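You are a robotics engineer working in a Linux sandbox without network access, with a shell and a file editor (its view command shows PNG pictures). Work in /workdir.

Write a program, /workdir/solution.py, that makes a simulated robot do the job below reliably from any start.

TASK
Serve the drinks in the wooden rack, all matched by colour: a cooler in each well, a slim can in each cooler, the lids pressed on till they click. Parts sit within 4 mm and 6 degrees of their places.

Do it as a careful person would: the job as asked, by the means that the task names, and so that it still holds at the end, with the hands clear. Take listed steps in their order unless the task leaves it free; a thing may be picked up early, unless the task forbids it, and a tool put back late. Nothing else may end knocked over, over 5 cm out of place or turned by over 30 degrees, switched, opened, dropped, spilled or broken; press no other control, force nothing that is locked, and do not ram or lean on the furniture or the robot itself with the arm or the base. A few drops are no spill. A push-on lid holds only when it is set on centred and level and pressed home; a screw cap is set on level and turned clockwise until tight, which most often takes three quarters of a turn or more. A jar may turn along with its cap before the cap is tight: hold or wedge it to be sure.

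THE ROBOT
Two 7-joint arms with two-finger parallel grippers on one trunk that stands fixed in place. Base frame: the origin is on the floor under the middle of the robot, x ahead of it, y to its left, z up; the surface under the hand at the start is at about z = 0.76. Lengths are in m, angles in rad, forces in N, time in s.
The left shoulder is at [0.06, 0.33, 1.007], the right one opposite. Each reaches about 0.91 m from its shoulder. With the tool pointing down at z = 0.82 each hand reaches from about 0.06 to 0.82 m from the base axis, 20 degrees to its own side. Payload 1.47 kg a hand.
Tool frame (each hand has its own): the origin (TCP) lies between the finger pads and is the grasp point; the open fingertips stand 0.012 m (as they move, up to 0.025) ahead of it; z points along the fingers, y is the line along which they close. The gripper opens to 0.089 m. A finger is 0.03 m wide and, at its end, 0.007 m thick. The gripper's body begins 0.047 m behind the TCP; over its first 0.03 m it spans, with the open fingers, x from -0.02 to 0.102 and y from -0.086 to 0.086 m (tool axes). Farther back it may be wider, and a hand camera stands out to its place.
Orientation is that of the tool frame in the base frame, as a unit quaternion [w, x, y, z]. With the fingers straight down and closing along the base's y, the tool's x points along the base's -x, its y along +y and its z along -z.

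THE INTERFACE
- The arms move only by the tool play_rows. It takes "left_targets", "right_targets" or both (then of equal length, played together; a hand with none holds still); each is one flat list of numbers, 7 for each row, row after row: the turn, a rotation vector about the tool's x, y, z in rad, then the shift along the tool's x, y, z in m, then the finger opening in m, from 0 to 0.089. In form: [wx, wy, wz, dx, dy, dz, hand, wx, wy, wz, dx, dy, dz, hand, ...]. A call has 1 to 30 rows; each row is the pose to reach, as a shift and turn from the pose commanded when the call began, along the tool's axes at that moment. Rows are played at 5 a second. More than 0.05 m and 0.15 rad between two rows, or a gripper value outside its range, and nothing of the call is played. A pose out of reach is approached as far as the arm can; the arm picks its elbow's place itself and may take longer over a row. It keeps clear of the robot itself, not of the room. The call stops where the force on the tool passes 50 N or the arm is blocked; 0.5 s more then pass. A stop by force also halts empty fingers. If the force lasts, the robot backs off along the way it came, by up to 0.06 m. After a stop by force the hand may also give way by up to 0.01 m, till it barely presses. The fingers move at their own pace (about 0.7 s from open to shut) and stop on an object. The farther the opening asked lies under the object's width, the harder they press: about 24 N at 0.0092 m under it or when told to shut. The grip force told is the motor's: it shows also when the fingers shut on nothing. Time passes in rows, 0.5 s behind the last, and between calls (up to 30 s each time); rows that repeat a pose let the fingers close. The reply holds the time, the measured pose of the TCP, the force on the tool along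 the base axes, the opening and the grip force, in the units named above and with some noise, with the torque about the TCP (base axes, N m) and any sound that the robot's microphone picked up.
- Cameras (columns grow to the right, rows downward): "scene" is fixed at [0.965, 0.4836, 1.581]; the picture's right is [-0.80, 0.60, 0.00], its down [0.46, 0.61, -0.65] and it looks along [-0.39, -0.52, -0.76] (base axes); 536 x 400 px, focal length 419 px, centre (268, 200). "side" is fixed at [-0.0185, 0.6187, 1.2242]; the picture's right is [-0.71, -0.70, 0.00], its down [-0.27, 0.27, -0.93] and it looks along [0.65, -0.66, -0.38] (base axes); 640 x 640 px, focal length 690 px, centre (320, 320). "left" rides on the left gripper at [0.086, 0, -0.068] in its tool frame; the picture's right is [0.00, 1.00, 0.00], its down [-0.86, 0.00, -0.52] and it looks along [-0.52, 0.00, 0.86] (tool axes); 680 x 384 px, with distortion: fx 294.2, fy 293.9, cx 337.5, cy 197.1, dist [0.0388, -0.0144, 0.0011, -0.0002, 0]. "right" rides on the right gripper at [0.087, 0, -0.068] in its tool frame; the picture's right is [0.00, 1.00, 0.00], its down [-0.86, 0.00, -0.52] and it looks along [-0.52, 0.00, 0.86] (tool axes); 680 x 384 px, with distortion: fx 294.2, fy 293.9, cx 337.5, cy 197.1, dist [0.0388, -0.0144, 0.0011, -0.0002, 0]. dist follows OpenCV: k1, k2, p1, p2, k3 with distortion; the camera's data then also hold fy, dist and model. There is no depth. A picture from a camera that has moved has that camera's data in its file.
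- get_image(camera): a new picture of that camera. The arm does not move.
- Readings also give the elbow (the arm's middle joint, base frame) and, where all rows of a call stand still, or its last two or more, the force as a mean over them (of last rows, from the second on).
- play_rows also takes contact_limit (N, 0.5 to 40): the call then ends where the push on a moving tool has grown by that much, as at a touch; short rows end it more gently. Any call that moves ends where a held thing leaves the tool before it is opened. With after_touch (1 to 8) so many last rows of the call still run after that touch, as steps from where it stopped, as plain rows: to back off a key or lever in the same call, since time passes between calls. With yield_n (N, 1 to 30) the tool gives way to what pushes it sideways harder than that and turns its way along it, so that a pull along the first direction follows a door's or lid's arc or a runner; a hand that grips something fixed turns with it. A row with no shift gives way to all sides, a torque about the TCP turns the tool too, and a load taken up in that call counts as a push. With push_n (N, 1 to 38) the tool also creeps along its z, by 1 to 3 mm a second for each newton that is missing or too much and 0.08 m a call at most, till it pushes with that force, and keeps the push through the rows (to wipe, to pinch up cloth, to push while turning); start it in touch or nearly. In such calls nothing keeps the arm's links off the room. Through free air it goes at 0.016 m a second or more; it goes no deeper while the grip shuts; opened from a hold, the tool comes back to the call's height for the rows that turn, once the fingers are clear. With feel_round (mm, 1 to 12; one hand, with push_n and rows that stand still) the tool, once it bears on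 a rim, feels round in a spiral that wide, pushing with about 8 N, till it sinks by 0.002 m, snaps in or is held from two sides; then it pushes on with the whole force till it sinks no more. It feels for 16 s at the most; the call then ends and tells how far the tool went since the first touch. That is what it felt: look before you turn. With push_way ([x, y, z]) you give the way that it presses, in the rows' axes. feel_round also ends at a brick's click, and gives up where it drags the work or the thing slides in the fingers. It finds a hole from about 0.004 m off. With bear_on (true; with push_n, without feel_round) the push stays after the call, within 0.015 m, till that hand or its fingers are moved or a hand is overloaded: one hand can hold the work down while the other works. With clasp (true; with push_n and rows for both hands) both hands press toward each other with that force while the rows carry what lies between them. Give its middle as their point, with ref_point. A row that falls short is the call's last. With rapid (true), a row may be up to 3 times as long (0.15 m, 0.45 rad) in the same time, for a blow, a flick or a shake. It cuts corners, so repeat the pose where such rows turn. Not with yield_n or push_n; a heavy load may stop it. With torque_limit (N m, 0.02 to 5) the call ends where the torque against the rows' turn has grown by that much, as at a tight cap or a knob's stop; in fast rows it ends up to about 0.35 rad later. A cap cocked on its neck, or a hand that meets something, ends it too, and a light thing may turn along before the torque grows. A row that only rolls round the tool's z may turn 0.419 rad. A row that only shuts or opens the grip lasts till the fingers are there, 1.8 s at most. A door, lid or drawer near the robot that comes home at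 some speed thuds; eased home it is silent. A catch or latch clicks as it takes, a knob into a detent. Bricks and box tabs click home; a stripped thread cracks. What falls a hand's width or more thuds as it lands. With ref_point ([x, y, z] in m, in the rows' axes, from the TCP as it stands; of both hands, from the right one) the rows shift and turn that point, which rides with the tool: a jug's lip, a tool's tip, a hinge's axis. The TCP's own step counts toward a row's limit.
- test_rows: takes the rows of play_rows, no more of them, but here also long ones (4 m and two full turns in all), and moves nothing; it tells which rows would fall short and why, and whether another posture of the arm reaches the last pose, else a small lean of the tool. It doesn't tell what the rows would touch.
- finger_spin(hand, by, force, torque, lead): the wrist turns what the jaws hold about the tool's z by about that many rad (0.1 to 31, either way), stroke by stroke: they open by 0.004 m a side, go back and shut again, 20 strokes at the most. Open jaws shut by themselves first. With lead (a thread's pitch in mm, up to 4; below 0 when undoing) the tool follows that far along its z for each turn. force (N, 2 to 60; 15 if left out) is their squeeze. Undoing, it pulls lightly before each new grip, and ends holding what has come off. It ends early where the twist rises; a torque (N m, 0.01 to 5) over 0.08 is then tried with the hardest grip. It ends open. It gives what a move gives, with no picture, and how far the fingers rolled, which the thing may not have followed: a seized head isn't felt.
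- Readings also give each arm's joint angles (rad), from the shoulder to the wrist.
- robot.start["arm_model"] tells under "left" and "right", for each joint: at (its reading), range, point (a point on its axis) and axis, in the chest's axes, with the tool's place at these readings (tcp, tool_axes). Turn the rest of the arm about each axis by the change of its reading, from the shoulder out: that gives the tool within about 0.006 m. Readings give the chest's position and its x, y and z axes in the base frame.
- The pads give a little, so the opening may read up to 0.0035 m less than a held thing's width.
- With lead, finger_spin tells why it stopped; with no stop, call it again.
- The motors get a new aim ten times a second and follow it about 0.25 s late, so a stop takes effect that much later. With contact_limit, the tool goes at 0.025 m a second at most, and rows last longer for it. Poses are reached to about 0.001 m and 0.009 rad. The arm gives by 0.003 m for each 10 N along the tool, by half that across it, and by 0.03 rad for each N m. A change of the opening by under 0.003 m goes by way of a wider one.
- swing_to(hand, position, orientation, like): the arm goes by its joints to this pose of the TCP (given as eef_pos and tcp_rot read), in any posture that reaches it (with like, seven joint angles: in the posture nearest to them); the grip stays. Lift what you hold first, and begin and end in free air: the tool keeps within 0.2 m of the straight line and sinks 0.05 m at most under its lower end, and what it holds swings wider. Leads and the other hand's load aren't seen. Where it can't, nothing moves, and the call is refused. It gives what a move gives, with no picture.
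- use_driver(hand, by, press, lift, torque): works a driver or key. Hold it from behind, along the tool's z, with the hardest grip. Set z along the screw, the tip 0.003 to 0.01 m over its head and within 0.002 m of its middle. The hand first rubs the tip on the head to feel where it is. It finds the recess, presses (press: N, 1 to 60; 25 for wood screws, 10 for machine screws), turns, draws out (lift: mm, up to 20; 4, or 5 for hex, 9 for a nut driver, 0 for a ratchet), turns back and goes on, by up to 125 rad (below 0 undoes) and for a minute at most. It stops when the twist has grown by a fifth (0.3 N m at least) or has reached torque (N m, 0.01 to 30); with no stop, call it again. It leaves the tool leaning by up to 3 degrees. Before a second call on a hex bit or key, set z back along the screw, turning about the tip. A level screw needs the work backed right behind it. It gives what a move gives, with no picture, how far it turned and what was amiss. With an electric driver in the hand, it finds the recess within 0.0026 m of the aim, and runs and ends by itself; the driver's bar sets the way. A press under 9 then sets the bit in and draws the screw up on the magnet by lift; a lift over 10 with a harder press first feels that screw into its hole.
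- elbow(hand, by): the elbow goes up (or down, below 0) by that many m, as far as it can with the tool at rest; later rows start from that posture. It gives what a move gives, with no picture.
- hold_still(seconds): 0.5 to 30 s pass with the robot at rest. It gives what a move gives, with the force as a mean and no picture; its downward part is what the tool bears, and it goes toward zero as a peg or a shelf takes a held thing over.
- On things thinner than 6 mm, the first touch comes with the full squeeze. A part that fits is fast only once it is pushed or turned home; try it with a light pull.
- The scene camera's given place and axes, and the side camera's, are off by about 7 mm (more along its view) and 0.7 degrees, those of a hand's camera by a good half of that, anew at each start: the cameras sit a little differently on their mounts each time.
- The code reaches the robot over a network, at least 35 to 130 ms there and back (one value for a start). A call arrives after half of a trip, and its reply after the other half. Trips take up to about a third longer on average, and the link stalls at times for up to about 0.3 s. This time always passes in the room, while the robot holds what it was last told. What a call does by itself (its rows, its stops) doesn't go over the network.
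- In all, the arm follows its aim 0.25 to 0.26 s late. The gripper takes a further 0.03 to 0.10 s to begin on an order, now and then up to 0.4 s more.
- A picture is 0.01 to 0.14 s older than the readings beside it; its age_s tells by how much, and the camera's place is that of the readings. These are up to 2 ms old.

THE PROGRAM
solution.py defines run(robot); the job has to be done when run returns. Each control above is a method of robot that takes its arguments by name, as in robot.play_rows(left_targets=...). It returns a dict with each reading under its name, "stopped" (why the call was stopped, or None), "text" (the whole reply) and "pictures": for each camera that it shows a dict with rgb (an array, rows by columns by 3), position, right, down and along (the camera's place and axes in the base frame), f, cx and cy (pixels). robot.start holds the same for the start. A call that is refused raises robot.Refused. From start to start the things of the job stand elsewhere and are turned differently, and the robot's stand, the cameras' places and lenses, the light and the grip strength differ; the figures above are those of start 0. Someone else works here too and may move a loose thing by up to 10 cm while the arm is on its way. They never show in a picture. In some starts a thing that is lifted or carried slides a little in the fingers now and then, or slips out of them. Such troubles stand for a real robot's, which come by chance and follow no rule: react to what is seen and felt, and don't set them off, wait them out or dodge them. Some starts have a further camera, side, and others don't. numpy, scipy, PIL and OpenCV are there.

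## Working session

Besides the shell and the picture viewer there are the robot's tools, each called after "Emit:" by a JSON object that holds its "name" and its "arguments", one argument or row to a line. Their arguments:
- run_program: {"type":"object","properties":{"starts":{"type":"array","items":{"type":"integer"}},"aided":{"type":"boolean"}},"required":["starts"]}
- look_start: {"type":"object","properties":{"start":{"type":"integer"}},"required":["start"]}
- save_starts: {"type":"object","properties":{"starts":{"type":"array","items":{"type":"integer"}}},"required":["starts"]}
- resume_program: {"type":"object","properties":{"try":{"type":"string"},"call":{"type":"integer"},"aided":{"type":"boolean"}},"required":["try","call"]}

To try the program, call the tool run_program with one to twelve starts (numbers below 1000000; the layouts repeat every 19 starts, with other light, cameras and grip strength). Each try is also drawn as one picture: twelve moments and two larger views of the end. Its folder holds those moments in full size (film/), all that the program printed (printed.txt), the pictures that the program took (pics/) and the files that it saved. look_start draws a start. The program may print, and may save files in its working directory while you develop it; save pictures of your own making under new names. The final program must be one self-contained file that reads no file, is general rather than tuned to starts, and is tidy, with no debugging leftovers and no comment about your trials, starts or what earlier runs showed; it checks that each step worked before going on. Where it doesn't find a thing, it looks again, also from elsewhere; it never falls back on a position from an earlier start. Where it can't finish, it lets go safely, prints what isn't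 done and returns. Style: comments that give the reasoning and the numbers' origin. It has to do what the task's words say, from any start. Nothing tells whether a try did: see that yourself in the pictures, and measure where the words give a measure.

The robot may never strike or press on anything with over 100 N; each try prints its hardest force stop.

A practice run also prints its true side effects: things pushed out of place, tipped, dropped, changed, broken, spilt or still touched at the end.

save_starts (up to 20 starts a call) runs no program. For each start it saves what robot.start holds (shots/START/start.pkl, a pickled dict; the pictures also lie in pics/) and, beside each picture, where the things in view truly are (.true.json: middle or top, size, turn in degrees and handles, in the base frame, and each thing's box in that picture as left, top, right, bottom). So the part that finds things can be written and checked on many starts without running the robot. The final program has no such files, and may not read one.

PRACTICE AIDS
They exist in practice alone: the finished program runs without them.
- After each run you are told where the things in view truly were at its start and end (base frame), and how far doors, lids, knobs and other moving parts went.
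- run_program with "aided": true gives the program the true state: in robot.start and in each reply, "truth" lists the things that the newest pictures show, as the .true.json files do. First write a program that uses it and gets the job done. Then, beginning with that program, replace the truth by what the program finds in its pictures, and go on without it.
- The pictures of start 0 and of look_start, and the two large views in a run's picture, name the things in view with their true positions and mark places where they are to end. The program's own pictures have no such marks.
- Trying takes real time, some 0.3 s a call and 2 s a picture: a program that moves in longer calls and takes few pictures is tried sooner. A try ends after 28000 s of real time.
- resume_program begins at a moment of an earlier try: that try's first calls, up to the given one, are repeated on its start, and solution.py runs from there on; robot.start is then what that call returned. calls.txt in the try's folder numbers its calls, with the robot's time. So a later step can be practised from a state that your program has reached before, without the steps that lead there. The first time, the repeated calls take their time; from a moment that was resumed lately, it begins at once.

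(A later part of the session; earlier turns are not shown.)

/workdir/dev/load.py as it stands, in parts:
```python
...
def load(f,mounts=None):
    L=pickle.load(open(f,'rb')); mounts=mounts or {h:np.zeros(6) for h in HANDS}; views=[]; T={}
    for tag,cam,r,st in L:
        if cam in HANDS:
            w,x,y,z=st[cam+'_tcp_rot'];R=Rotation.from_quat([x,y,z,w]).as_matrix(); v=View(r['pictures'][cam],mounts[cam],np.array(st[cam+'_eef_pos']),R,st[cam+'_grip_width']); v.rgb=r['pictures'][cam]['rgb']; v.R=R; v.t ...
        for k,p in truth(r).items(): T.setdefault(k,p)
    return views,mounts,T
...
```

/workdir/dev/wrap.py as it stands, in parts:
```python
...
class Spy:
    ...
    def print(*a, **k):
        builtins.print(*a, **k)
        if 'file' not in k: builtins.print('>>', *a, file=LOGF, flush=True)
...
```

```bash
cd /workdir; cat src/f_plan.py src/g_arm.py
```

```text
# ---------------------------------------------------------------- planning

@dataclass(frozen=True)
class Grip:
    """A way to hold an upright part. Kept at one tilt, the part stays upright at any azimuth."""
    kind: str
    tilt: float
    ahead: float      # the part's axis lies this far beyond the TCP
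    depth: float      # its top lies this far above the TCP
    cost: float

    @property
    def width(self):
        return 2 * SHAPES[self.kind].radius

    @property
    def opening(self):
        return self.width + 0.014

    @property
    def slack(self):
        """How far the part can slide down and still be held: the pads end 22 mm under the TCP."""
        return self.depth + 0.022

    def pose(self, top, azimuth):
        angles = np.stack([azimuth, np.full_like(azimuth, self.tilt)], axis=-1)
        return np.concatenate([top - self.depth * UP - self.ahead * level(azimuth), angles], axis=-1)

    def top(self, pose):
        return pose[..., :3] + self.depth * UP + self.ahead * level(pose[..., 3])


def grips(kind):
    """Leaning adds reach, and so does a hold near the fingertips; a deep hold is firmer."""
    if kind == "lid":
        # The pads' lowest corner ends 3 mm above the lid's foot and 5 mm short of its axis.
        tip, tilts = finger_tip(2 * SHAPES[kind].radius), np.radians([-18, -9, 0, 8, 16, 23, 30, 37])
        return [Grip(kind, t, max(tip * np.sin(t) - PAD * np.cos(t) + 0.005, 0),
                     SHAPES[kind].height - 0.003 - tip * np.cos(t) - PAD * abs(np.sin(t)),
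                     ((t - 0.15) / 0.2) ** 2) for t in tilts]
    # 17 mm down a can, the fingertips still clear the rim of its cooler.
    depths = {0.017: 0, 0.008: 1, 0.0: 4} if kind == "can" else {0.012: 0, 0.003: 0.7, -0.005: 3}
    leans = [(tilt, 0) for tilt in (0, 10, 20, 28, 35, 42)]
    leans += [(42, 0.008), (47, 0.008), (47, 0.014), (54, 0.014)]
    return [Grip(kind, np.radians(tilt), ahead, depth, cost + ((tilt - 15) / 20) ** 2 + (ahead / 0.007) ** 2)
            for (tilt, ahead), (depth, cost) in itertools.product(leans, depths.items())
            if ahead == 0 or depth > 0]


def hand_clearance(scene, hand, poses, openings, skip=()):
    """For each pose, the least gap round fingers, hand and forearm. Fingers ignore `skip`."""
    def placed(points):
        return poses[:, None, :3] + points @ tool_rotation(poses).transpose(0, 2, 1)
    fingers = np.vstack([finger_points(opening) for opening in openings])
    return np.min([scene.clearance(placed(fingers), skip).min(axis=1),
                   scene.clearance(placed(BODY_POINTS)).min(axis=1),
                   scene.clearance(arm_centres(hand, poses)).min(axis=1) - WRIST_RADIUS], axis=0)


def best_stance(scene, hand, grip, top, rise):
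    """The cheapest azimuth for a grip at this place, reached from `rise` above: (cost, pose)."""
    outward = top - shoulder(hand)
    swing = np.radians(np.arange(-105, 106, 7.5))
    poses = grip.pose(top, np.arctan2(outward[1], outward[0]) + swing)
    spare = np.minimum(spare_reach(hand, poses), spare_reach(hand, shifted(poses, rise * UP)))
    poses, swing, spare = (values[spare > 0.002] for values in (poses, swing, spare))
    if not len(poses):
        return np.inf, None
    stack = [key for key, other in scene.tops.items() if apart(other, top) < 0.02]
    gap = hand_clearance(scene, hand, poses, (grip.width, grip.opening), stack)
    # Each term is 1 where it begins to matter: 9 mm of room, 12 mm of reach, 60 degrees of
    # swing, a wrist bent by 10 degrees.
    cost = (np.maximum(0.014 - gap, 0) / 0.005) ** 4 + np.maximum(0.04 - gap, 0) / 0.04
    cost += (np.maximum(0.025 - spare, 0) / 0.013) ** 2 + (swing / 1.05) ** 2
    cost += (np.maximum(0.35 - wrist_bend(hand, poses), 0) / 0.175) ** 2
    cost[gap < 0.003] = np.inf
    return cost.min(), poses[cost.argmin()]


def load_clearance(scene, grip, poses, slid=0.0):
    """For each pose, the gap round the foot of the held part."""
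    shape = SHAPES[grip.kind]
    foot = shape.radius * level(np.linspace(0, 2 * np.pi, 13)) - (shape.height + slid) * UP
    return scene.clearance(grip.top(poses)[:, None] + foot).min(axis=1)


def clear_height(scene, hand, waypoints, opening, lowest, grip=None):
    """The lowest TCP height for going level through these poses.

    The hand stays 22 mm clear of everything, and what it holds 8 mm, however far it may slide.
    """
    path = np.vstack([np.linspace(a, b, int(apart(a, b) / 0.02 + abs(a[3] - b[3]) / 0.2) + 2)
                      for a, b in zip(waypoints, waypoints[1:])])
    for z in np.arange(lowest, 1.2, 0.005):
        poses = pulled_in(hand, at_height(path, z))
        if hand_clearance(scene, hand, poses, (opening,)).min() > 0.022 and (
                not grip or load_clearance(scene, grip, poses, grip.slack).min() > 0.008):
            break
    return z


@dataclass
class Transfer:
    key: tuple
    hand: str
    grip: Grip
    pick: np.ndarray
    place: np.ndarray
    to_seat: bool
    cost: float


def insertion_depth(kind):
    """How far a part goes down from the first touch of the one below it."""
    return SHAPES[BELOW[kind]].seated + SHAPES[kind].height - SHAPES[kind].seated


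def plan_transfer(scene, key, spot=None):
    """The cheapest way for one hand to bring a part to its seat, or to a spot on the table."""
    kind = key[0]
    goal = scene.seat(*key) if spot is None else spot + SHAPES[kind].height * UP
    if any(colour != key[1] and apart(top, goal) < 0.04 for (_, colour), top in scene.tops.items()):
        return None
    rise = 0.025 + (insertion_depth(kind) if spot is None else 0)
    options = []
    for hand, grip in itertools.product(SIDE, grips(kind)):
        place_cost, place = best_stance(scene, hand, grip, goal, rise)
        if np.isfinite(place_cost):
            pick_cost, pick = best_stance(scene, hand, grip, scene.tops[key], 0.04)
            options.append(Transfer(key, hand, grip, pick, place, spot is None, grip.cost + pick_cost + place_cost))
    rest = scene.without(key)
    for plan in sorted((plan for plan in options if np.isfinite(plan.cost)), key=lambda plan: plan.cost):
        ends = np.array([plan.pick, plan.place])
        z = clear_height(rest, plan.hand, ends, plan.grip.width, plan.place[2] + rise, plan.grip)
        # Reach shrinks with height, so the way up or down may slant toward the neighbours.
        shafts = np.linspace(ends, at_height(ends, z), 16).reshape(-1, 5)
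        slanted = pulled_in(plan.hand, shafts[spare_reach(plan.hand, shafts) < 0])
        if np.all(load_clearance(rest, plan.grip, slanted) > 0.008):
            return plan
    return None


def plan_set_aside(scene, key):
    plans = (plan_transfer(scene, key, spot) for spot in scene.free_spots(4))
    return next((plan for plan in plans if plan), None)


def choose_transfer(scene, keys):
    """The next move toward seating these parts."""
    def urgency(plan):
        # The back row is best filled first, before the hand has to lean over the front row.
        return plan.cost - 30 * scene.seat(*plan.key)[0]

    missing = [key for kind, colour in keys for key in ((kind, colour), (BELOW[kind], colour))
               if key not in scene.tops]
    keys = [key for key in keys if all(other[1] != key[1] for other in missing)]
    if not keys:
        raise Trouble("no picture shows the " + " or the ".join(map(name, missing)))
    direct = [plan for plan in (plan_transfer(scene, key) for key in keys) if plan]
    easy = [plan for plan in direct if plan.cost < 12]
    if easy:
        return min(easy, key=urgency)
    # Setting a part down on the way lets the other hand, or another grip, finish. That is
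    # worth as much as a cost of 5.
    relays = [plan for plan in (plan_set_aside(scene, key) for key in keys) if plan
              and apart(plan.pick, plan.place) > 0.1]
    best = min(direct + relays, key=lambda plan: plan.cost + 5 * (not plan.to_seat), default=None)
    if best and best.cost < 25:
        return best
    # What remains is hemmed in: move the neighbour whose absence helps most.
    choices = [(best.cost, best)] if best else []
    for key, other in itertools.product(keys, scene.tops):
        if other != key and not scene.in_rack(scene.tops[other]):
            freed, aside = plan_set_aside(scene.without(other), key), None
            if freed:
                aside = plan_set_aside(scene, other)
            if aside:
                choices.append((freed.cost + aside.cost + 8, aside))
    if not choices:
        raise Trouble("no hand can get at the " + " or the ".join(map(name, keys)))
    return min(choices, key=lambda choice: choice[0])[1]


# ---------------------------------------------------------------- moving

STRETCHED = "at the end of its reach"


def eased(waypoints, step):
    """Rows that ease in and out of each leg, and stand still in the end."""
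    poses = []
    for start, goal in zip(waypoints, waypoints[1:]):
        # An eased leg peaks at 1.5 times its mean speed; a row may turn 0.15 rad.
        way = goal - start
        count = int(1.5 * max(norm(way[:3]) / step, norm(way[3:]) / 0.13)) + 1
        poses += [start + way * k * k * (3 - 2 * k) for k in np.arange(1, count + 1) / count]
    return poses + poses[-1:] * 2


class Arm:
    """One arm, its gripper and its camera.

    Rows count from the commanded pose, which is not told, so `aim` keeps track of it. Starting
    from the measured pose instead would add the joints' hunting of one move to the next.
    """

    def __init__(self, robot, hand):
        self.robot, self.hand = robot, hand
        self.mount = np.zeros(6)
        self.opening = OPEN
        self.clicks = 0
        self.read(robot.start)

    def call(self, control, **arguments):
        try:
            return getattr(self.robot, control)(**arguments)
        except self.robot.Refused as refusal:
            raise Trouble(f"the robot refused {control} ({refusal})") from None

    def read(self, reply, aim=None):
        """Takes in a reply. Unless the call ran through to a known aim, the measured pose is it."""
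        w, x, y, z = reply[f"{self.hand}_tcp_rot"]
        self.axes = Rotation.from_quat([x, y, z, w]).as_matrix()
        closing = self.axes[:, 1]
        self.pose = np.array([*reply[f"{self.hand}_eef_pos"], np.arctan2(closing[0], -closing[1]),
                              np.arctan2(self.axes[2, 0], -self.axes[2, 2])])
        self.width = reply[f"{self.hand}_grip_width"]
        self.force = np.array(reply[f"{self.hand}_force"])
        text = reply.get("text", "")
        self.stopped = reply.get("stopped") or (STRETCHED if "out of reach" in text else None)
        self.clicks += any(line.startswith("heard") and ("snap" in line or "click" in line)
                           for line in text.splitlines())
        if aim is None or self.stopped:
            aim, self.checks = (self.pose, self.axes), 0
        self.aim, self.aim_axes = aim

    def play(self, poses, **options):
        rows = [[*turn_between(self.aim_axes, tool_rotation(pose)),
                 *(pose[:3] - self.aim[:3]) @ self.aim_axes, self.opening] for pose in poses]
        return self.call("play_rows", **{f"{self.hand}_targets": np.ravel(rows).tolist()}, **options)

    def follow(self, poses, **options):
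        """Plays one row for each pose, 30 to a call. Returns whether all were played."""
        for chunk in np.array_split(poses, -(-len(poses) // 30)):
            self.read(self.play(chunk, **options), (chunk[-1], tool_rotation(chunk[-1])))
            if self.stopped and "left the tool" in self.stopped:
                raise Trouble(f"the {self.hand} hand lost what it held")
            if self.stopped:
                return False
        say('   e',(self.pose-self.aim)*1000,'roll %.1f'%(self.axes[2,1]*1000))  #DEV
        return True

    def settle(self):
        """Moves `aim` toward the measured pose: a running mean over the last four rests."""
        self.checks = min(self.checks + 1, 4)
        self.aim = self.aim + (self.pose - self.aim) / self.checks
        self.aim_axes = self.aim_axes @ turn(turn_between(self.aim_axes, self.axes) / self.checks)

    def move(self, *waypoints, step=0.04):
        """Through free air. If the arm stalls at full stretch, it goes again, further in."""
        for spare in (0.006, 0.015):
            if self.follow(pulled_in(self.hand, eased([self.aim, *waypoints], step), spare)):
                return self.settle()
            if self.stopped != STRETCHED:
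                break
        raise Trouble(f"the {self.hand} hand was {self.stopped}")

    def creep(self, goal, limit, step=0.005):
        """A slow, straight move that ends at a touch of `limit`. Returns whether it got there."""
        count = int(max(norm(goal[:3] - self.aim[:3]) / step, norm(goal[3:] - self.aim[3:]) / 0.03)) + 1
        poses = pulled_in(self.hand, np.linspace(self.aim, goal, count + 1)[1:], spare=0.0015)
        return self.follow(poses, contact_limit=limit)

    def set_opening(self, opening):
        self.opening = min(opening, OPEN)
        reply = self.call("play_rows", **{f"{self.hand}_targets": [0.0] * 6 + [self.opening]})
        self.read(reply, (self.aim, self.aim_axes))

    def is_holding(self):
        """Whether something keeps the fingers from closing as far as they were told."""
        self.pause(1.0)
        return self.width > self.opening + 0.004

    def pause(self, seconds):
        self.read(self.call("hold_still", seconds=seconds), (self.aim, self.aim_axes))

    def push(self, force, **options):
        """Presses straight down from where the tool stands."""
        self.read(self.play([self.aim] * 3, push_n=force, push_way=(-UP @ self.aim_axes).tolist(), **options))
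        # A push leaves the commanded pose a centimetre off the tool. A touch makes them one again.
        if not self.stopped:
            self.creep(shifted(self.aim, -0.003 * UP), 2, step=0.001)

    def look(self):
        picture = self.call("get_image", camera=self.hand)["pictures"][self.hand]
        return View(picture, self.mount, self.pose[:3], self.axes, self.width)

    def rest_pose(self):
        """Drawn back to its own side and high, out of the other arm's way and view."""
        return np.array([0.36, 0.38 * SIDE[self.hand], 1.14, 0.0, 0.3])

    def unwind(self):
        """Swings to the rest pose with the last joint mid-range, so it can turn either way."""
        pose = self.rest_pose()
        x, y, z, w = Rotation.from_matrix(tool_rotation(pose)).as_quat()
        self.read(self.call("swing_to", hand=self.hand, position=pose[:3].tolist(),
                            orientation=[w, x, y, z], like=[0, -0.6, 0, 2.2, 0, 1.0, 0]))

    def rest(self):
        pose = self.rest_pose()
        if norm(self.pose - pose) > 0.05:
            self.move(at_height(self.aim, max(self.aim[2], 1.0)), pose)


# Where the left camera goes for a survey (x, y, z, azimuth and tilt in degrees); the right one
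# mirrors it. Neighbours make stereo pairs, and the spread of angles shows the mounting errors.
SURVEY = [(0.42, 0.36, 1.19, 0, 25), (0.54, 0.38, 1.20, 25, 31), (0.66, 0.38, 1.19, -10, 31),
          (0.77, 0.30, 1.16, 20, 45), (0.68, 0.24, 1.18, -25, 25), (0.77, 0.14, 1.16, -20, 40),
          (0.68, 0.08, 1.18, -20, 31), (0.58, 0.08, 1.16, -75, 20), (0.55, 0.22, 1.20, -15, 35),
          (0.45, 0.08, 1.19, -35, 31), (0.43, 0.22, 1.17, -70, 15)]


# Each further survey is shifted, so that what was hidden or in glare may show.
SURVEY_SHIFTS = [(0, 0.04, 0), (-0.03, 0.0, 0.02), (0.01, 0.08, -0.02), (-0.06, 0.05, 0.04)]


def survey_views(arms, number):
    views = []
    for arm in arms:
        arm.opening = OPEN
        for other in arms:
            other.rest()
        side = SIDE[arm.hand]
        for x, y, z, azimuth, tilt in SURVEY:
            pose = np.array([x, side * y, z, *np.radians([side * azimuth, tilt])])
            arm.move(shifted(pose, SURVEY_SHIFTS[number % len(SURVEY_SHIFTS)] - camera_offset(pose)))
            views.append(arm.look())
    return views
```

```bash
cd /workdir; cat src/z_job.py; cat dev/wrap.py; cat dev/m_drop.py
```

```text
# ---------------------------------------------------------------- the job

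TRAVEL = RACK + SHAPES["lid"].seated + 0.05      # an empty hand passes over every part at this height
SQUEEZE = 0.012                                  # asked this far under a part's width, the grip is full
MOST_SETBACKS = 6                                # for one colour
MOST_MOVES = 60                                  # twelve would do if nothing were in the way


class Astray(Trouble):
    def __init__(self, key):
        super().__init__(f"the {name(key)} does not show where it should be")
        self.key = key


def locate(view, kind, top):
    """One picture's measure of a top that should be within 5 mm of `top`, or None."""
    found = sight(view, kind, top - SHAPES[kind].bevel * UP, 0.005)
    return found if found and found.support > 0.4 and abs(found.scale - 1) < 0.06 else None


def in_plain_view(view, scene, key):
    """Whether nearly all of a thing's top lies in the picture, with nothing before it."""
    top = scene.tops[key]
    rim = top + (SHAPES[key[0]].radius + 0.003) * level(np.linspace(0, 2 * np.pi, 16, endpoint=False))
    rays = rim[:, None] + np.linspace(0.05, 0.8, 30)[:, None] * (view.position - rim)[:, None]
    free = scene.without(key).clearance(rays).min(axis=1) > 0.002
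    steep = unit(view.position - top)[2] > 0.7
    return steep and np.mean(free & (view.labels_at(rim[None])[0] != UNSEEN)) > 0.9


def sighting_pose(grip, pose, seat, radius):
    """The pose, set back so far that a seat of this radius shows beyond the held part."""
    held, camera = SHAPES[grip.kind], camera_offset(pose)
    lead = camera @ level(pose[3])
    edge, over = grip.ahead + held.radius - lead, camera[2] - grip.depth
    drop = pose[2] + camera[2] - seat[2]
    nearest = drop * max(edge / over, edge / (over + held.height)) + radius
    # The picture's upper border lies 2 degrees beyond the line of the fingers.
    beyond = max(nearest, min(0, drop * np.tan(grip.tilt + 0.035) - radius))
    return shifted(pose, (grip.ahead - lead - beyond) * level(pose[3]))


class Job:
    def __init__(self, robot):
        self.arms = {hand: Arm(robot, hand) for hand in SIDE}
        self.scene = None
        self.surveys = 0
        self.calibrated = False
        self.clicked = set()        # colours whose lid is fast
        self.vouched = set()        # things that one picture missed, but a survey found unmoved
        self.setbacks = collections.Counter()

    # ---- looking

    def survey(self):
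        views = survey_views(list(self.arms.values()), self.surveys)
        self.surveys += 1
        self.calibrated = self.calibrated or calibrate_on(views, [arm.mount for arm in self.arms.values()])
        self.scene = Scene(find_things(views), *height_map(views))
        say('found',len(self.scene.tops),[(k,(p-TRUE(k))*1000) for k,p in self.scene.tops.items() if norm(p-TRUE(k))>0.002])  #DEV

    def confirm(self, key, seen):
        if not seen and key not in self.vouched:
            raise Astray(key)

    def measure(self, view, key):
        """Corrects a thing's place by a picture from above it."""
        found = locate(view, key[0], self.scene.tops[key])
        say('measure',key,found and ('moved',(found.centre-self.scene.tops[key])[:2]*1000,'err',(found.centre-TRUE(key))[:2]*1000,'size %.1f sup %.2f'%((found.height_by_size()-found.centre[2])*1000,found.support)))  #DEV
        self.confirm(key, found)
        if found:
            self.scene.tops[key] = at_height(found.centre, self.scene.tops[key][2])

    def go_over(self, arm, pose):
        """Brings the empty hand over everything to this pose's place, and stays high."""
        z = clear_height(self.scene, arm.hand, [arm.aim, pose], OPEN, max(TRAVEL, pose[2]))
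        arm.move(at_height(arm.aim, max(z, arm.aim[2])), at_height(pose, z))

    def look_down(self, arm, top, azimuth, tilt, height=0.07):
        """A picture from straight above a top, where an error in its height does not shift it."""
        look = np.array([*top[:2], max(TRAVEL, top[2] + height), azimuth, max(tilt, 0.3)])
        self.go_over(arm, shifted(look, -across(camera_offset(look), UP)))
        return arm.look()

    def take_turn(self, hand):
        """The other arm stands back while this one works."""
        for arm in self.arms.values():
            if arm.hand != hand:
                arm.rest()
        return self.arms[hand]

    # ---- handling

    def pick(self, arm, plan):
        """Closes the fingers on the part. Returns the grip as it really came about."""
        key, kind, scene = plan.key, plan.key[0], self.scene
        say('pick',key,plan.hand,'tilt %.0f'%np.degrees(plan.grip.tilt),'cost %.1f'%plan.cost,plan.to_seat)  #DEV
        view = self.look_down(arm, scene.tops[key], *plan.pick[3:])
        for other, top in scene.tops.items():
            if other != key and not scene.in_rack(top) and in_plain_view(view, scene, other):
                self.confirm(other, locate(view, other[0], top))
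        self.measure(view, key)
        top = scene.tops[key]
        pose = plan.grip.pose(top, plan.pick[3])
        arm.opening = plan.grip.opening
        self.go_over(arm, pose)
        # Loose things may be moved at any time: look once more before the fingers go round the
        # part, and again before they close.
        for goal in (at_height(pose, top[2] + 0.04), pose):
            if not arm.creep(goal, 5, step=0.008):
                raise Trouble(f"the hand touched something on its way to the {name(key)}")
            self.confirm(key, stands_at(arm.look(), kind, top))
        arm.set_opening(plan.grip.width - SQUEEZE)
        # The pads give by up to 3.5 mm.
        if not -0.004 < arm.width - plan.grip.width < 0.003:
            arm.set_opening(plan.grip.opening)
            raise Trouble(f"the fingers did not close on the {name(key)}")
        self.vouched.discard(key)
        del scene.tops[key]
        offset = top - arm.pose[:3]
        return Grip(kind, arm.pose[4], offset @ level(arm.pose[3]), offset[2], 0)

    def seat(self, arm, key, grip, place):
        """Brings the held part over the one below it, aims by a last picture, and puts it home."""
        (kind, colour), scene = key, self.scene
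        below, shape = (BELOW[kind], colour), SHAPES[kind]
        z = max(place[2] + insertion_depth(kind) + 0.025, arm.pose[2] + 0.03)
        for _ in range(2):
            look = sighting_pose(grip, at_height(place, z), scene.tops[below], SHAPES[below[0]].radius + 0.008)
            z = clear_height(scene, arm.hand, [arm.pose, look, place], grip.width, z, grip)
        arm.move(at_height(arm.aim, z), at_height(look, z), step=0.03)
        view = arm.look()
        rim = grip.top(arm.pose) + shape.radius * level(np.linspace(0, 6, 20))
        view.hide(np.vstack([rim, rim - shape.height * UP]))
        self.measure(view, below)
        place = grip.pose(scene.seat(*key), place[3])
        arm.move(at_height(place, z), step=0.03)
        if not (self.press_lid(arm, place) if kind == "lid" else self.insert(arm, grip, place)):
            arm.creep(at_height(arm.aim, z), 8)
            raise Trouble(f"the {name(key)} did not go home")
        if kind == "lid":
            self.clicked.add(colour)
        self.let_go(arm, key, grip, scene.seat(*key))

    def insert(self, arm, grip, place):
        """Lowers a cooler or a can till it stands on its floor. Returns whether it does."""
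        mouth = insertion_depth(grip.kind)

        def is_home():
            # A part that is caught stops in the top quarter of its hole. One that has slid down
            # in the fingers stops the hand early too, but then its rim shows at the right height.
            say('inserted',(arm.pose-place)*1000)  #DEV
            if arm.pose[2] - place[2] < 0.4 * mouth:
                return True
            rim = held_height(arm.look(), grip.kind, grip.top(arm.pose))
            say('rim %.1f'%((rim-grip.top(place)[2])*1000))  #DEV
            return rim - grip.top(place)[2] < 0.35 * mouth

        if arm.creep(shifted(place, (mouth + 0.004) * UP), 4, step=0.008):
            arm.creep(shifted(place, -0.005 * UP), 10, step=0.004)
        # Feeling round may drag the rack, so a plain push comes first.
        for options in ({}, {"feel_round": 4}, {"feel_round": 8}):
            if is_home():
                return True
            arm.push(12, **options)
        return is_home()

    def press_lid(self, arm, place):
        """Presses the held lid on, harder and feeling round if need be. Returns whether it is fast."""
        before = arm.clicks
        if arm.creep(shifted(place, 0.016 * UP), 4, step=0.008):
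            arm.creep(shifted(place, -0.012 * UP), 10, step=0.002)
        for options in ({}, {"feel_round": 4}):
            say('inserted',(arm.pose-place)*1000)  #DEV
            if arm.clicks == before:
                arm.push(20, **options)
        if arm.clicks > before:
            return True
        # With no click heard, a light pull tells: a lid that is fast lifts its can (2.6 N).
        pressed = arm.aim
        arm.move(shifted(pressed, 0.012 * UP), step=0.005)
        arm.pause(1.5)
        if arm.force[2] > -1.3:
            return False
        arm.creep(pressed, 5, step=0.003)
        return True

    def set_down(self, arm, key, grip, place):
        """Stands the held part on the table."""
        z = clear_height(self.scene, arm.hand, [arm.pose, place], grip.width, arm.pose[2] + 0.03, grip)
        arm.move(at_height(arm.aim, z), at_height(place, z), step=0.03)
        if arm.creep(shifted(place, 0.015 * UP), 3, step=0.008):
            arm.creep(shifted(place, -0.006 * UP), 3, step=0.003)
        if arm.pose[2] - place[2] > grip.slack + 0.003:
            raise Trouble(f"something lies where the {name(key)} was to stand")
        self.let_go(arm, key, grip, grip.top(place))

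    def let_go(self, arm, key, grip, top):
        """Opens, rises clear, and sees that the part has stayed."""
        arm.set_opening(grip.opening)
        arm.creep(at_height(arm.aim, max(top[2] + 0.032, arm.aim[2] + 0.01)), 8)
        self.scene.tops[key] = top
        self.measure(self.look_down(arm, top, *arm.aim[3:]), key)

    def transfer(self, plan):
        arm, grip = self.take_turn(plan.hand), plan.grip
        try:
            grip = self.pick(arm, plan)
            place = grip.pose(plan.grip.top(plan.place), plan.place[3])
            (self.seat if plan.to_seat else self.set_down)(arm, plan.key, grip, place)
        except Trouble:
            self.withdraw(arm, plan.key, grip)
            raise

    def withdraw(self, arm, key, grip):
        """After a trouble: stands what the hand still holds on the table, and rises straight up."""
        stances = (best_stance(self.scene, arm.hand, grip, spot + SHAPES[key[0]].height * UP, 0.04)
                   for spot in self.scene.free_spots(6))
        places = [place for cost, place in stances if np.isfinite(cost)][:3]
        while arm.is_holding():
            with contextlib.suppress(Trouble):
                if places:
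                    self.set_down(arm, key, grip, places.pop(0))
                else:
                    arm.creep(at_height(arm.aim, TABLE), 3)
                    break
        arm.set_opening(max(grip.opening, arm.opening))
        arm.creep(at_height(arm.aim, max(arm.aim[2], TRAVEL)), 8, step=0.008)

    # ---- the whole

    def is_done(self, key):
        return bool(self.scene) and self.scene.is_placed(*key) and (key[0] != "lid" or key[1] in self.clicked)

    def pending(self):
        """The parts of the first step that is still open, but for colours that were given up."""
        steps = ([(kind, colour) for colour in COLOURS if self.setbacks[colour] < MOST_SETBACKS
                  and not self.is_done((kind, colour))] for kind in BELOW)
        return next((keys for keys in steps if keys), [])

    def inspect(self):
        """A last look at each finished drink: later work might have disturbed it."""
        for key in (("lid", colour) for colour in COLOURS):
            if self.is_done(key):
                top = self.scene.tops[key]
                arm = self.take_turn("left" if top[1] > 0.05 else "right")
                outward = top - shoulder(arm.hand)
                self.measure(self.look_down(arm, top, np.arctan2(outward[1], outward[0]), 0.5), key)

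    def serve(self):
        for arm in self.arms.values():
            arm.unwind()
        self.survey()
        for _ in range(MOST_MOVES):
            keys = self.pending()
            try:
                if keys:
                    plan = choose_transfer(self.scene, keys)
                    keys = [plan.key]
                    self.transfer(plan)
                else:
                    self.inspect()
                    if not self.pending():
                        return
            except Trouble as trouble:
                print(f"Looking again: {trouble}.")
                self.setbacks.update(colour for _, colour in keys)
                if sum(self.setbacks.values())>8: raise Trouble('dev limit')  #DEV
                before = self.scene.tops
                self.survey()
                if isinstance(trouble, Astray) and trouble.key in self.scene.tops:
                    if norm(self.scene.tops[trouble.key] - before[trouble.key]) < 0.004:
                        self.vouched.add(trouble.key)


def run(robot):
    job = Job(robot)
    try:
        job.serve()
        for arm in job.arms.values():
            arm.rest()
    except Trouble as trouble:
        print(f"Had to stop: {trouble}.")
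    undone = [name(key) for key in itertools.product(BELOW, COLOURS) if not job.is_done(key)]
    print("Not in place: " + ", ".join(undone) + "." if undone else "All four drinks are served.")


# ======== dev wrapper (not part of the final program)
import pickle, time as _time
np.set_printoptions(precision=1, suppress=True, linewidth=250)
LOGF = None
def say(*a):
    print(*a, file=LOGF, flush=True)
def true_things(r):
    T = {}
    for t in r.get('truth', []) or []:
        n = t['name'].split()
        if n[0] == 'slim': T['can', n[1]] = t
        elif n[-1] in ('cooler', 'lid'): T[n[-1], n[0]] = t
    return T
class Spy:
    def __init__(s, robot):
        s.r = robot; s.rack = np.zeros(2); s.start = robot.start; s.Refused = robot.Refused; s.log = []; s.last = robot.start; s.n = 0; s.T = true_things(robot.start); s.t0 = _time.time()
    def __getattr__(s, name):
        f = getattr(s.r, name)
        def call(**kw):
            s.n += 1
            try: r = f(**kw)
            except s.Refused as e:
                say(s.n, name, 'REFUSED', e); raise
            s.T.update(true_things(r))
            if name == 'get_image':
                s.log.append((s.n, kw['camera'], r, {k: v for k, v in s.last.items() if k not in ('pictures', 'truth', 'arm_model')}))
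                say(s.n, 'pic', len(s.log) - 1, kw['camera'])
            elif name == 'test_rows': say(s.n, 'test', r['text'])
            else:
                s.last = r
                h = kw.get('hand') or ('left' if 'left_targets' in kw else 'right')
                w, x, y, z = r[h + '_tcp_rot']; R = Rotation.from_quat([x, y, z, w]).as_matrix(); p = np.array(r[h + '_eef_pos'])
                extra = [l for l in r['text'].split('\n') if l and not l.startswith(('left_', 'right_', 'chest', 'time_s')) and 'allow a turn' not in l and l != r['stopped']]
                near = ''
                for k, t in true_things(r).items():
                    c = np.array(t['centre']); top = c + [0, 0, SHAPES[k[0]].height / 2]
                    if norm(top - p) < 0.045 or norm(c - p) < 0.045:
                        az = np.arctan2(R[0, 1], -R[1, 1]); near += f" [{k[1]} {k[0]} rel {turn([0, 0, -az]) @ (top - p) * 1000} tilt {t['tilt']}]"
                for t in r.get('truth', []) or []:
                    if t['name'] == 'drinks rack':
                        c = np.array(t['centre'][:2])
                        if norm(c - getattr(s, 'rack', c + 1)) > 0.0007: near += f' RACK {c * 1000} {t["yaw"]}'; s.rack = c
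                opts = {k: v for k, v in kw.items() if not k.endswith('targets') and k not in ('hand', 'orientation', 'like', 'position')}
                st = (r['stopped'] or '')
                st = 'TOUCH' if 'changed by as much' in st else st
                say(s.n, h[0].upper(), len(kw.get(h + '_targets', [])) // 7, 't%.0f' % r['time_s'], p * 1000, 'az%.0f t%.1f' % (np.degrees(np.arctan2(R[0, 1], -R[1, 1])), np.degrees(np.arctan2(R[2, 0], -R[2, 2]))),
                    'F', np.array(r[h + '_force']), 'g%.1f/%.0f' % (r[h + '_grip_width'] * 1000, r[h + '_finger_force']), 'e%.2f q%s' % (r[h + '_elbow'][2], np.array(r[h + '_joint angles'])[4:]), opts or '', st, [e for e in extra if 'changed by as much' not in e] or '', near)
            return r
        return call
_run = run
def run(robot):
    global LOGF, SPY, print
    LOGF = open('log.txt', 'w'); SPY = Spy(robot)
    import builtins, traceback
    def print(*a, **k):
        builtins.print(*a, **k)
        if 'file' not in k: builtins.print('>>', *a, file=LOGF, flush=True)
    try: _run(SPY)
    except Exception: print(traceback.format_exc())
    finally:
        say('real time', round(_time.time() - SPY.t0), 'cpu', round(_time.process_time()))
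        pickle.dump(SPY.log, open('log.pkl', 'wb'))
def TRUE(key):
    t = SPY.T.get(key)
    return np.r_[t['centre'][:2], t['foot_top_z'][1]] if t else np.full(3, np.nan)


RNG = np.random.default_rng()
class Dropped(Exception): pass
def drop_move(arm, waypoints, step, width):
    poses = pulled_in(arm.hand, eased([arm.aim, *waypoints], step))
    k = RNG.integers(3, min(len(poses) - 1, 26))
    rows = [[*turn_between(arm.aim_axes, tool_rotation(p)), *(p[:3] - arm.aim[:3]) @ arm.aim_axes, arm.opening if i < k - 1 else width + 0.01] for i, p in enumerate(poses[:k + 2])]
    arm.opening = width + 0.01
    arm.read(arm.call("play_rows", **{f"{arm.hand}_targets": np.ravel(rows).tolist()}))
    return k, len(poses), poses[k]

def run(robot):
    job = Job(robot)
    for arm in job.arms.values():
        arm.unwind()
    job.survey()
    count = collections.Counter(); seat = job.seat; spoiled = set()
    def dropping(arm, key, grip, place):
        count[key] += 1
        if count[key] > 1: return seat(arm, key, grip, place)
        move = arm.move
        def fake(*w, step=0.04):
            raise Dropped(*drop_move(arm, w, step, grip.width))
        arm.move = fake
        try: seat(arm, key, grip, place)
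        finally: del arm.move
    job.seat = dropping
    for _ in range(30):
        keys = job.pending()
        if not keys: break
        try:
            plan = choose_transfer(job.scene, keys); before = dict(job.scene.tops)
            job.transfer(plan)
        except Dropped as d:
            arm = job.arms[plan.hand]; arm.move(at_height(arm.aim, 1.12)); 
            arm.move(np.array([*(arm.aim[:2] - 0.08 * level(arm.aim[3])[:2]), 1.12, arm.aim[3], 0.5])); arm.look(); arm.rest()
            arm.call("get_image", camera="scene")
            k, n, p = d.args; out = []
            for key, t in SPY.T.items():
                top = TRUE(key)
                if key in spoiled: continue
                if key == plan.key or t['tilt'] > 4 or (key in before and norm(top - before[key]) > 0.01):
                    out.append(f"{name(key)} {np.array(t['centre']) * 1000} tilt {t['tilt']}")
                if t['tilt'] > 6:
                    spoiled.add(key); job.setbacks[key[1]] = 99; job.scene.tops.pop(key, None)
                else: job.scene.tops[key] = top
            say('DROP', name(plan.key), k, n, 'foot', (plan.grip.top(p) - SHAPES[plan.key[0]].height * UP) * 1000, '->', '; '.join(out), 'pic', len(SPY.log) - 2)
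        except Trouble as t:
            say('TROUBLE', t); job.setbacks.update(c for _, c in keys)
            for key, t in SPY.T.items():
                if key not in spoiled: job.scene.tops[key] = TRUE(key)
            if sum(v for v in job.setbacks.values() if v < 50) > 14: break
```

```bash
cd /workdir; ls runs | tail -20; cat dev/f.sh; grep -nE "^(1[0-5][0-9]) " runs/020_start302/log.txt | cut -c1-330 | sed -n 20,60p
```

```text
016_start201
016_start202
016_start203
016_start204
016_start205
016_start206
016_start207
016_start208
016_start209
017_start200
017_start204
017_start208
018_start208
019_start200
020_start300
020_start301
020_start302
020_start303
020_start304
020_start305
#!/bin/bash
sed -e 's/ e[01]\.[0-9]* q\[[^]]*\]//' -e 's/  */ /g' -e "s/{'contact_limit': \([0-9.]*\)}/lim\1/" -e "s/, 'push_way': \[[^]]*\]//" -e 's/np.float64//g' -e 's/array//g' -e "s/[()']//g" /workdir/runs/$1/log.txt | grep -v "^ e "
200:119 L 5 t249 [747.9 114.6 857.6] az-40 t27.9 F [-0.1  0.  -0.6] g74.4/0 e1.17 q[ 1.2  0.8 -1.1] {'contact_limit': 5}    [yellow cooler rel [-0.9 -0.3 -4.6] tilt 0]
202:120 pic 45 left
203:121 L 1 t250 [747.9 114.6 858. ] az-40 t27.9 F [ 0.5 -0.1 -0.2] g59.5/23 e1.17 q[ 1.2  0.8 -1.1]     [yellow cooler rel [-0.9 -0.3 -5. ] tilt 0]
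204:122 L 12 t254 [ 726.9   64.6 1017.2] az-40 t28.0 F [-0.6  0.7 -0.6] g71.0/0 e1.21 q[ 0.9  1.  -0.8]   ['heard: thud'] 
205:123 L 6 t256 [ 726.9   66.  1119.2] az-39 t28.1 F [0.1 0.1 0.2] g71.0/0 e1.21 q[ 0.9  1.3 -0.7]    
207:124 L 6 t257 [ 666.8  115.8 1119.9] az-40 t28.4 F [-0.4  0.5  0.3] g71.0/0 e1.26 q[ 0.7  1.1 -0.8]    
209:125 pic 46 left
210:126 L 19 t262 [ 359.6  380.6 1142.1] az-0 t17.1 F [-0.2 -0.4  0.2] g71.0/0 e1.22 q[ 0.5  1.5 -0.7]    
212:127 pic 47 scene
215:128 L 23 t268 [755.7 136.5 974.2] az-92 t41.8 F [0.  0.7 0. ] g71.0/0 e1.11 q[ 0.1  1.4 -1.4]    
217:129 pic 48 left
219:130 L 4 t270 [754.4 118.8 974.1] az-92 t41.8 F [-0.4 -0.1 -0.3] g74.6/0 e1.11 q[ 0.1  1.4 -1.4]    
221:131 L 11 t274 [756.6 117.4 893.5] az-92 t41.8 F [-0.7 -1.  -0.2] g74.6/0 e1.09 q[ 0.1  1.2 -1.5] {'contact_limit': 5}    [yellow cooler rel [ -0.6   0.4 -40.5] tilt 0]
223:132 pic 49 left
224:133 L 7 t276 [756.1 117.6 841.1] az-92 t41.9 F [-0.1 -0.6  0.2] g74.6/0 e1.07 q[ 0.   1.1 -1.5] {'contact_limit': 5}    [yellow cooler rel [-0.4  0.9 11.9] tilt 0]
226:134 pic 50 left
227:135 L 1 t278 [756.1 117.8 841.3] az-92 t41.8 F [-0.1  0.2  0.3] g59.5/23 e1.07 q[ 0.   1.1 -1.5]     [yellow cooler rel [-0.2  0.9 11.7] tilt 0]
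228:136 L 24 t283 [ 636.6  -96.4 1020. ] az-54 t41.8 F [ 0.3  0.4 -0.9] g59.5/23 e1.24 q[-0.3  0.4 -0.2]     [yellow cooler rel [-0.1  0.6 12. ] tilt 0]
230:137 pic 51 left
232:138 L 8 t286 [ 679.4 -152.6 1023.2] az-53 t42.0 F [ 1.2  0.  -0.4] g59.5/23 e1.11 q[-1.3  0.9  0.2]   ['left hand out of reach, approached as far as the arm can: row 4 (row 4: joint 1 at its end (1 is at the shoulder); short by 0.005 m and 0.0 rad)']  [yellow cooler rel [-0.7  0.  11.8] tilt 0]
233:139 L 4 t286 [ 680.1 -153.4 1023.2] az-53 t42.0 F [-0.5 -0.6 -0.2] g59.5/22 e1.10 q[-1.4  0.9  0.2]   ['left hand out of reach, approached as far as the arm can: row 1 (row 1: joint 1 at its end (1 is at the shoulder); short by 0.015 m and 0.0 rad)']  [yellow cooler rel [-0.4  0.2 11.8] tilt 0]
234:140 R 0 t288 [ 359.6 -379.2 1140.6] az0 t17.1 F [ 0.6  0.3 -0.7] g88.9/0 e1.25 q[ 0.1  1.4 -0.3] {'seconds': 1.0}   
235:141 L 14 t289 [ 681.1 -151.4 1028. ] az-53 t41.9 F [-0.5  0.1 -0.6] g59.5/23 e1.10 q[-1.4  1.   0.2]   ['left hand out of reach, approached as far as the arm can: row 1 (row 1: joint 1 at its end (1 is at the shoulder); short by 0.009 m and 0.0 rad)']  [yellow cooler rel [-0.4  0.2 12. ] tilt 0]
236:142 L 14 t290 [ 681.2 -151.5 1031.7] az-53 t42.1 F [ 0.4 -0.2 -1.5] g59.5/23 e1.10 q[-1.4  1.   0.2]   ['left hand out of reach, approached as far as the arm can: row 1 (row 1: joint 1 at its end (1 is at the shoulder); short by 0.008 m and 0.0 rad)']  [yellow cooler rel [-0.5  0.1 11.3] tilt 0]
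237:143 R 0 t292 [ 359.6 -379.3 1140.6] az0 t17.1 F [0.1 0.9 0.7] g88.9/0 e1.25 q[ 0.1  1.4 -0.3] {'seconds': 1.0}   
238:144 L 20 t293 [ 681.4 -149.9 1036.4] az-53 t42.1 F [-0.2  0.1 -0.5] g59.5/23 e1.11 q[-1.4  1.   0.2]   ['left hand out of reach, approached as far as the arm can: row 1 (row 1: joint 1 at its end (1 is at the shoulder); short by 0.01 m and 0.0 rad)']  [yellow cooler rel [-0.4  1.  11.6] tilt 0]
239:145 L 20 t294 [ 681.2 -149.2 1040.4] az-53 t42.1 F [-0.5 -0.1 -1. ] g59.5/23 e1.10 q[-1.4  1.   0.2]   ['left hand out of reach, approached as far as the arm can: row 1 (row 1: joint 1 at its end (1 is at the shoulder); short by 0.009 m and 0.0 rad)']  [yellow cooler rel [-0.3 -0.  11.6] tilt 0]
240:146 R 0 t295 [ 359.6 -379.3 1140.6] az0 t17.1 F [-0.3  0.3 -0.4] g88.9/0 e1.25 q[ 0.1  1.4 -0.3] {'seconds': 1.0}   
241:147 L 18 t296 [ 681.5 -148.9 1043.3] az-53 t42.1 F [-0.8 -0.3 -0.8] g59.5/22 e1.11 q[-1.4  1.   0.2]   ['left hand out of reach, approached as far as the arm can: row 1 (row 1: joint 1 at its end (1 is at the shoulder); short by 0.013 m and 0.0 rad)']  [yellow cooler rel [-0.2 -0.5 11.7] tilt 0]
242:148 L 18 t297 [ 681.9 -148.8 1046.8] az-53 t42.1 F [ 0.1 -0.2 -0.4] g59.5/23 e1.11 q[-1.4  1.   0.2]   ['left hand out of reach, approached as far as the arm can: row 1 (row 1: joint 1 at its end (1 is at the shoulder); short by 0.011 m and 0.0 rad)']  [yellow cooler rel [-0.6  0.6 12.2] tilt 0]
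243:149 R 0 t298 [ 359.6 -379.3 1140.6] az0 t17.1 F [-0.7  0.1 -0.9] g88.9/0 e1.25 q[ 0.1  1.4 -0.3] {'seconds': 1.0}   
244:150 L 29 t305 [ 681.2 -150.2  902.3] az-53 t42.4 F [ 0.2 -0.2 -0.9] g59.5/23 e1.05 q[-1.5  0.7  0.3] {'contact_limit': 3}    [yellow cooler rel [-0.3 -0.  11.7] tilt 1]
245:151 L 29 t307 [ 680.9 -150.3  870.5] az-53 t42.4 F [0.7 0.  0. ] g59.5/23 e1.04 q[-1.6  0.7  0.3] {'contact_limit': 3} TOUCH   [yellow cooler rel [-0.2  0.3 11.5] tilt 0]
246:152 L 1 t308 [ 679.9 -150.4  870.6] az-53 t42.4 F [-0.1 -0.1 -0.3] g74.8/0 e1.04 q[-1.6  0.7  0.3]     [yellow cooler rel [-0.3  0.3 11.4] tilt 0]
247:153 L 13 t313 [ 679.8 -151.4  974.6] az-53 t42.5 F [-0.2  0.   0.5] g74.8/0 e1.08 q[-1.4  0.8  0.3] {'contact_limit': 8}   
250:154 L 27 t320 [ 358.9  380.9 1142.6] az-0 t17.5 F [0.1 0.4 0. ] g74.8/0 e1.13 q[-0.8  1.9  0.7]    
253:155 R 18 t324 [ 653.3 -184.5  974.4] az54 t28.1 F [0.2 0.4 0. ] g88.9/0 e1.28 q[ 0.4  0.7 -1.1]    
255:156 pic 52 right
257:157 R 5 t326 [ 680.9 -148.8  975.5] az54 t28.1 F [-0.1 -0.5  0.1] g74.7/0 e1.27 q[ 0.4  0.7 -1. ]    
259:158 R 7 t329 [ 680.  -148.3  921.9] az54 t28.1 F [ 0.  -0.2  0. ] g74.7/0 e1.26 q[ 0.4  0.6 -1. ] {'contact_limit': 5}    [yellow cooler rel [ -1.4  -1.  -39.9] tilt 0]
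261:159 pic 53 right
```

```bash
cd /workdir; python3 - <<'E'
import pickle,glob
s=pickle.load(open(sorted(glob.glob('shots/*/start.pkl'))[0],'rb'))
for h in ('left','right'):
    m=s['arm_model'][h]
    print(h, m if not isinstance(m,dict) else '')
    if isinstance(m,dict):
        for k,v in m.items(): print('  ',k,v)
E
cat dev/kin0.py | head -60
```

```text
left 
   at [0.67823, -0.30788, -0.26407, 2.16386, -0.08273, 1.27653, -2.69165]
   range [[-3.05433, 3.05433], [-2.02458, 2.05949], [-3.05433, 3.05433], [-0.05236, 3.15905], [-3.05433, 3.05433], [-1.65806, 3.10669], [-3.05433, 3.05433]]
   point [[0.06, 0.33, 0.0], [0.06, 0.33, 0.0], [-0.0091, 0.3857, 0.2792], [0.0371, 0.3661, 0.2946], [0.3552, 0.2195, 0.2691], [0.3552, 0.2195, 0.2691], [0.4236, 0.1865, 0.1721]]
   axis [[0.0, 0.0, -1.0], [0.6274, 0.7787, 0.0], [0.236, -0.1902, -0.953], [0.4119, 0.9078, -0.0791], [-0.8617, 0.4163, 0.2901], [0.435, 0.9004, 0.0], [0.0001, -0.0001, 1.0]]
   slides [False, False, False, False, False, False, False]
   tcp [0.4236, 0.1865, 0.0223]
   tool_axes [[-1.0, 0.0001, 0.0001], [0.0001, 1.0, 0.0001], [-0.0001, 0.0001, -1.0]]
right 
   at [0.99711, -0.4297, -0.34016, 2.02092, -0.13945, 1.52891, -2.44957]
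   range [[-3.05433, 3.05433], [-2.02458, 2.05949], [-3.05433, 3.05433], [-0.05236, 3.15905], [-3.05433, 3.05433], [-1.65806, 3.10669], [-3.05433, 3.05433]]
   point [[0.06, -0.33, 0.0], [0.06, -0.33, 0.0], [-0.0062, -0.4325, 0.2664], [0.0329, -0.4042, 0.287], [0.3058, -0.1922, 0.3493], [0.3058, -0.1922, 0.3493], [0.3643, -0.1437, 0.2523]]
   axis [[0.0, 0.0, 1.0], [-0.8399, 0.5427, 0.0], [-0.2261, -0.3499, 0.9091], [-0.6272, 0.7663, 0.1389], [0.7694, 0.6374, -0.0419], [-0.6379, 0.7701, 0.0], [0.0, 0.0001, -1.0]]
   slides [False, False, False, False, False, False, False]
   tcp [0.3643, -0.1437, 0.1025]
   tool_axes [[-1.0, 0.0003, 0.0], [0.0003, 1.0, 0.0001], [0.0, 0.0001, -1.0]]
import pickle, numpy as np
from scipy.spatial.transform import Rotation as Rot
np.set_printoptions(precision=4, suppress=True)
for s in (0,1,7):
  st=pickle.load(open(f'shots/{s}/start.pkl','rb'))
  for h in ('left','right'):
    m=st['arm_model'][h]
    at=np.array(m['at']);P=np.array(m['point']);A=np.array(m['axis'])
    # zero configuration
    R=np.eye(3);t=np.zeros(3);Ps=[];As=[]
    for i in range(7):
        Ps.append(R@P[i]+t);As.append(R@A[i])
        r=Rot.from_rotvec(-at[i]*A[i]/np.linalg.norm(A[i])).as_matrix()
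        t=t+R@(P[i]-r@P[i]);R=R@r
    print(s,h);print(np.c_[Ps,As]);print(R@np.array(m['tcp'])+t, (R@np.array(m['tool_axes']).T).T.ravel())
```

```bash
cd /workdir; df -h . | tail -1; ls runs | wc -l; ls runs/020_start302; head -5 runs/020_start302/calls.txt; python3 - <<'E'
import pickle,glob,numpy as np
np.set_printoptions(precision=2,suppress=True,linewidth=200)
L=pickle.load(open('runs/020_start302/log.pkl','rb'))
for n,cam,r,last in L:
    if cam=='left' and n<160: print(n,np.array(last['left_eef_pos']),np.array(last['left_joint angles']),np.array(last['left_elbow']))
E
```

```text
/dev/vda        252G  6.9G   75G   9% /
67
calls.txt
film
film.png
log.pkl
log.txt
pics
printed.txt
solution.py
1 3.5 s swing_to
2 6.8 s swing_to
3 8.3 s play_rows
4 8.4 s get_image
5 10.6 s play_rows
4 [0.37 0.4  1.09] [-0.08 -0.93 -0.15  2.54 -0.04  1.09 -0.19] [-0.14  0.32  1.23]
6 [0.51 0.4  1.1 ] [-0.27 -0.47  0.15  2.31 -0.13  0.78  0.38] [-0.02  0.3   1.29]
8 [0.62 0.43 1.09] [-0.09 -0.05 -0.14  1.95  0.28  0.77 -0.56] [0.1  0.34 1.3 ]
10 [0.76 0.33 1.05] [ 0.23  0.32 -0.23  1.72 -0.52  0.41  0.79] [0.2  0.31 1.27]
12 [0.64 0.3  1.08] [-0.07  0.03  0.06  1.82  0.23  0.91 -0.55] [0.12 0.33 1.3 ]
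14 [0.75 0.19 1.05] [ 0.1   0.33  0.1   1.67  0.15  0.45 -0.27] [0.2  0.31 1.27]
16 [0.64 0.13 1.08] [ 0.22  0.08  0.1   1.84  0.01  0.68 -0.02] [0.13 0.31 1.3 ]
18 [0.56 0.18 1.07] [ 0.1   0.04  0.07  1.78  0.34  1.2  -1.24] [0.12 0.32 1.3 ]
20 [0.52 0.27 1.09] [-0.09 -0.48  0.17  2.37  0.3   0.66 -0.36] [-0.03  0.31  1.29]
22 [0.42 0.14 1.09] [ 0.13 -0.68  0.25  2.47  0.38  0.83 -0.43] [-0.09  0.34  1.27]
24 [0.41 0.32 1.08] [ 0.18 -0.52 -0.24  2.22  0.13  1.35 -1.28] [-0.04  0.36  1.29]
50 [0.64 0.21 0.98] [ 0.21  0.08 -0.03  2.16  0.95  0.35 -1.24] [0.14 0.32 1.29]
53 [0.66 0.2  0.89] [ 0.15  0.3   0.08  2.08  1.31  0.24 -1.59] [0.19 0.3  1.27]
55 [0.66 0.2  0.84] [ 0.11  0.42  0.13  2.03  1.57  0.2  -1.89] [0.22 0.3  1.25]
60 [0.6  0.14 1.12] [ 0.44 -0.06 -0.11  1.87  0.08  0.84 -0.18] [0.09 0.32 1.3 ]
64 [0.52 0.24 0.97] [ 0.56 -0.24 -0.41  2.36  0.1   0.7  -0.55] [0.05 0.36 1.3 ]
67 [0.56 0.21 0.89] [ 0.59  0.09 -0.37  2.28  0.37  0.49 -0.72] [0.13 0.3  1.3 ]
69 [0.56 0.21 0.84] [ 0.55  0.21 -0.3   2.3   0.55  0.36 -0.87] [0.16 0.29 1.28]
74 [0.5  0.25 1.12] [ 0.59 -0.49 -0.41  2.2   0.03  0.94 -0.47] [-0.01  0.4   1.29]
78 [0.67 0.19 0.97] [ 0.49  0.74 -0.84  1.3   1.19  1.68 -2.07] [0.28 0.26 1.2 ]
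81 [0.66 0.17 0.89] [ 0.54  0.82 -0.8   1.41  1.25  1.56 -2.18] [0.28 0.24 1.18]
83 [0.66 0.17 0.84] [ 0.53  0.89 -0.78  1.43  1.29  1.51 -2.24] [0.3  0.23 1.16]
86 [ 0.69 -0.06  1.02] [ 1.45  0.95 -1.28  1.46  1.04  0.68 -0.19] [0.14 0.09 1.16]
90 [ 0.79 -0.08  0.86] [ 0.98  1.37 -1.06  0.86  1.1   0.6  -0.04] [0.26 0.11 1.04]
96 [ 0.78 -0.08  0.97] [ 1.06  1.18 -1.13  0.96  1.03  0.73 -0.05] [0.24 0.11 1.1 ]
98 [0.54 0.24 0.97] [ 1.89  0.26 -1.9   2.16  0.67  0.99 -1.41] [0.09 0.26 1.29]
101 [0.57 0.19 0.89] [ 1.26  0.34 -1.14  2.13  0.83  0.81 -1.45] [0.14 0.23 1.28]
103 [0.57 0.19 0.84] [ 1.15  0.45 -1.01  2.14  1.01  0.76 -1.58] [0.16 0.21 1.26]
106 [ 0.65 -0.05  1.02] [ 1.23  0.79 -1.1   1.24  0.82  1.17 -0.39] [0.18 0.13 1.2 ]
113 [ 0.65 -0.05  0.97] [ 1.25  0.8  -1.04  1.35  0.81  1.04 -0.41] [0.17 0.13 1.19]
115 [0.71 0.14 0.97] [ 0.97  0.64 -0.99  1.58  0.99  0.93 -1.02] [0.21 0.19 1.23]
118 [0.75 0.12 0.89] [ 0.85  0.84 -0.85  1.44  1.12  0.85 -1.05] [0.25 0.17 1.17]
120 [0.75 0.11 0.86] [ 0.83  0.89 -0.79  1.45  1.16  0.8  -1.09] [0.26 0.17 1.17]
125 [0.67 0.12 1.12] [ 1.18  0.44 -1.16  1.47  0.73  1.12 -0.76] [0.16 0.22 1.26]
129 [0.76 0.14 0.97] [ 2.95 -1.1  -2.38  0.66  0.06  1.4  -1.44] [0.34 0.35 1.11]
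132 [0.76 0.12 0.89] [ 2.92 -1.14 -2.39  0.86  0.06  1.2  -1.5 ] [0.34 0.36 1.09]
134 [0.76 0.12 0.84] [ 2.9  -1.21 -2.38  0.91  0.03  1.11 -1.54] [0.35 0.36 1.07]
137 [ 0.64 -0.1   1.02] [ 3.06 -0.55 -2.33  1.66 -0.3   0.4  -0.19] [0.24 0.31 1.24]
```

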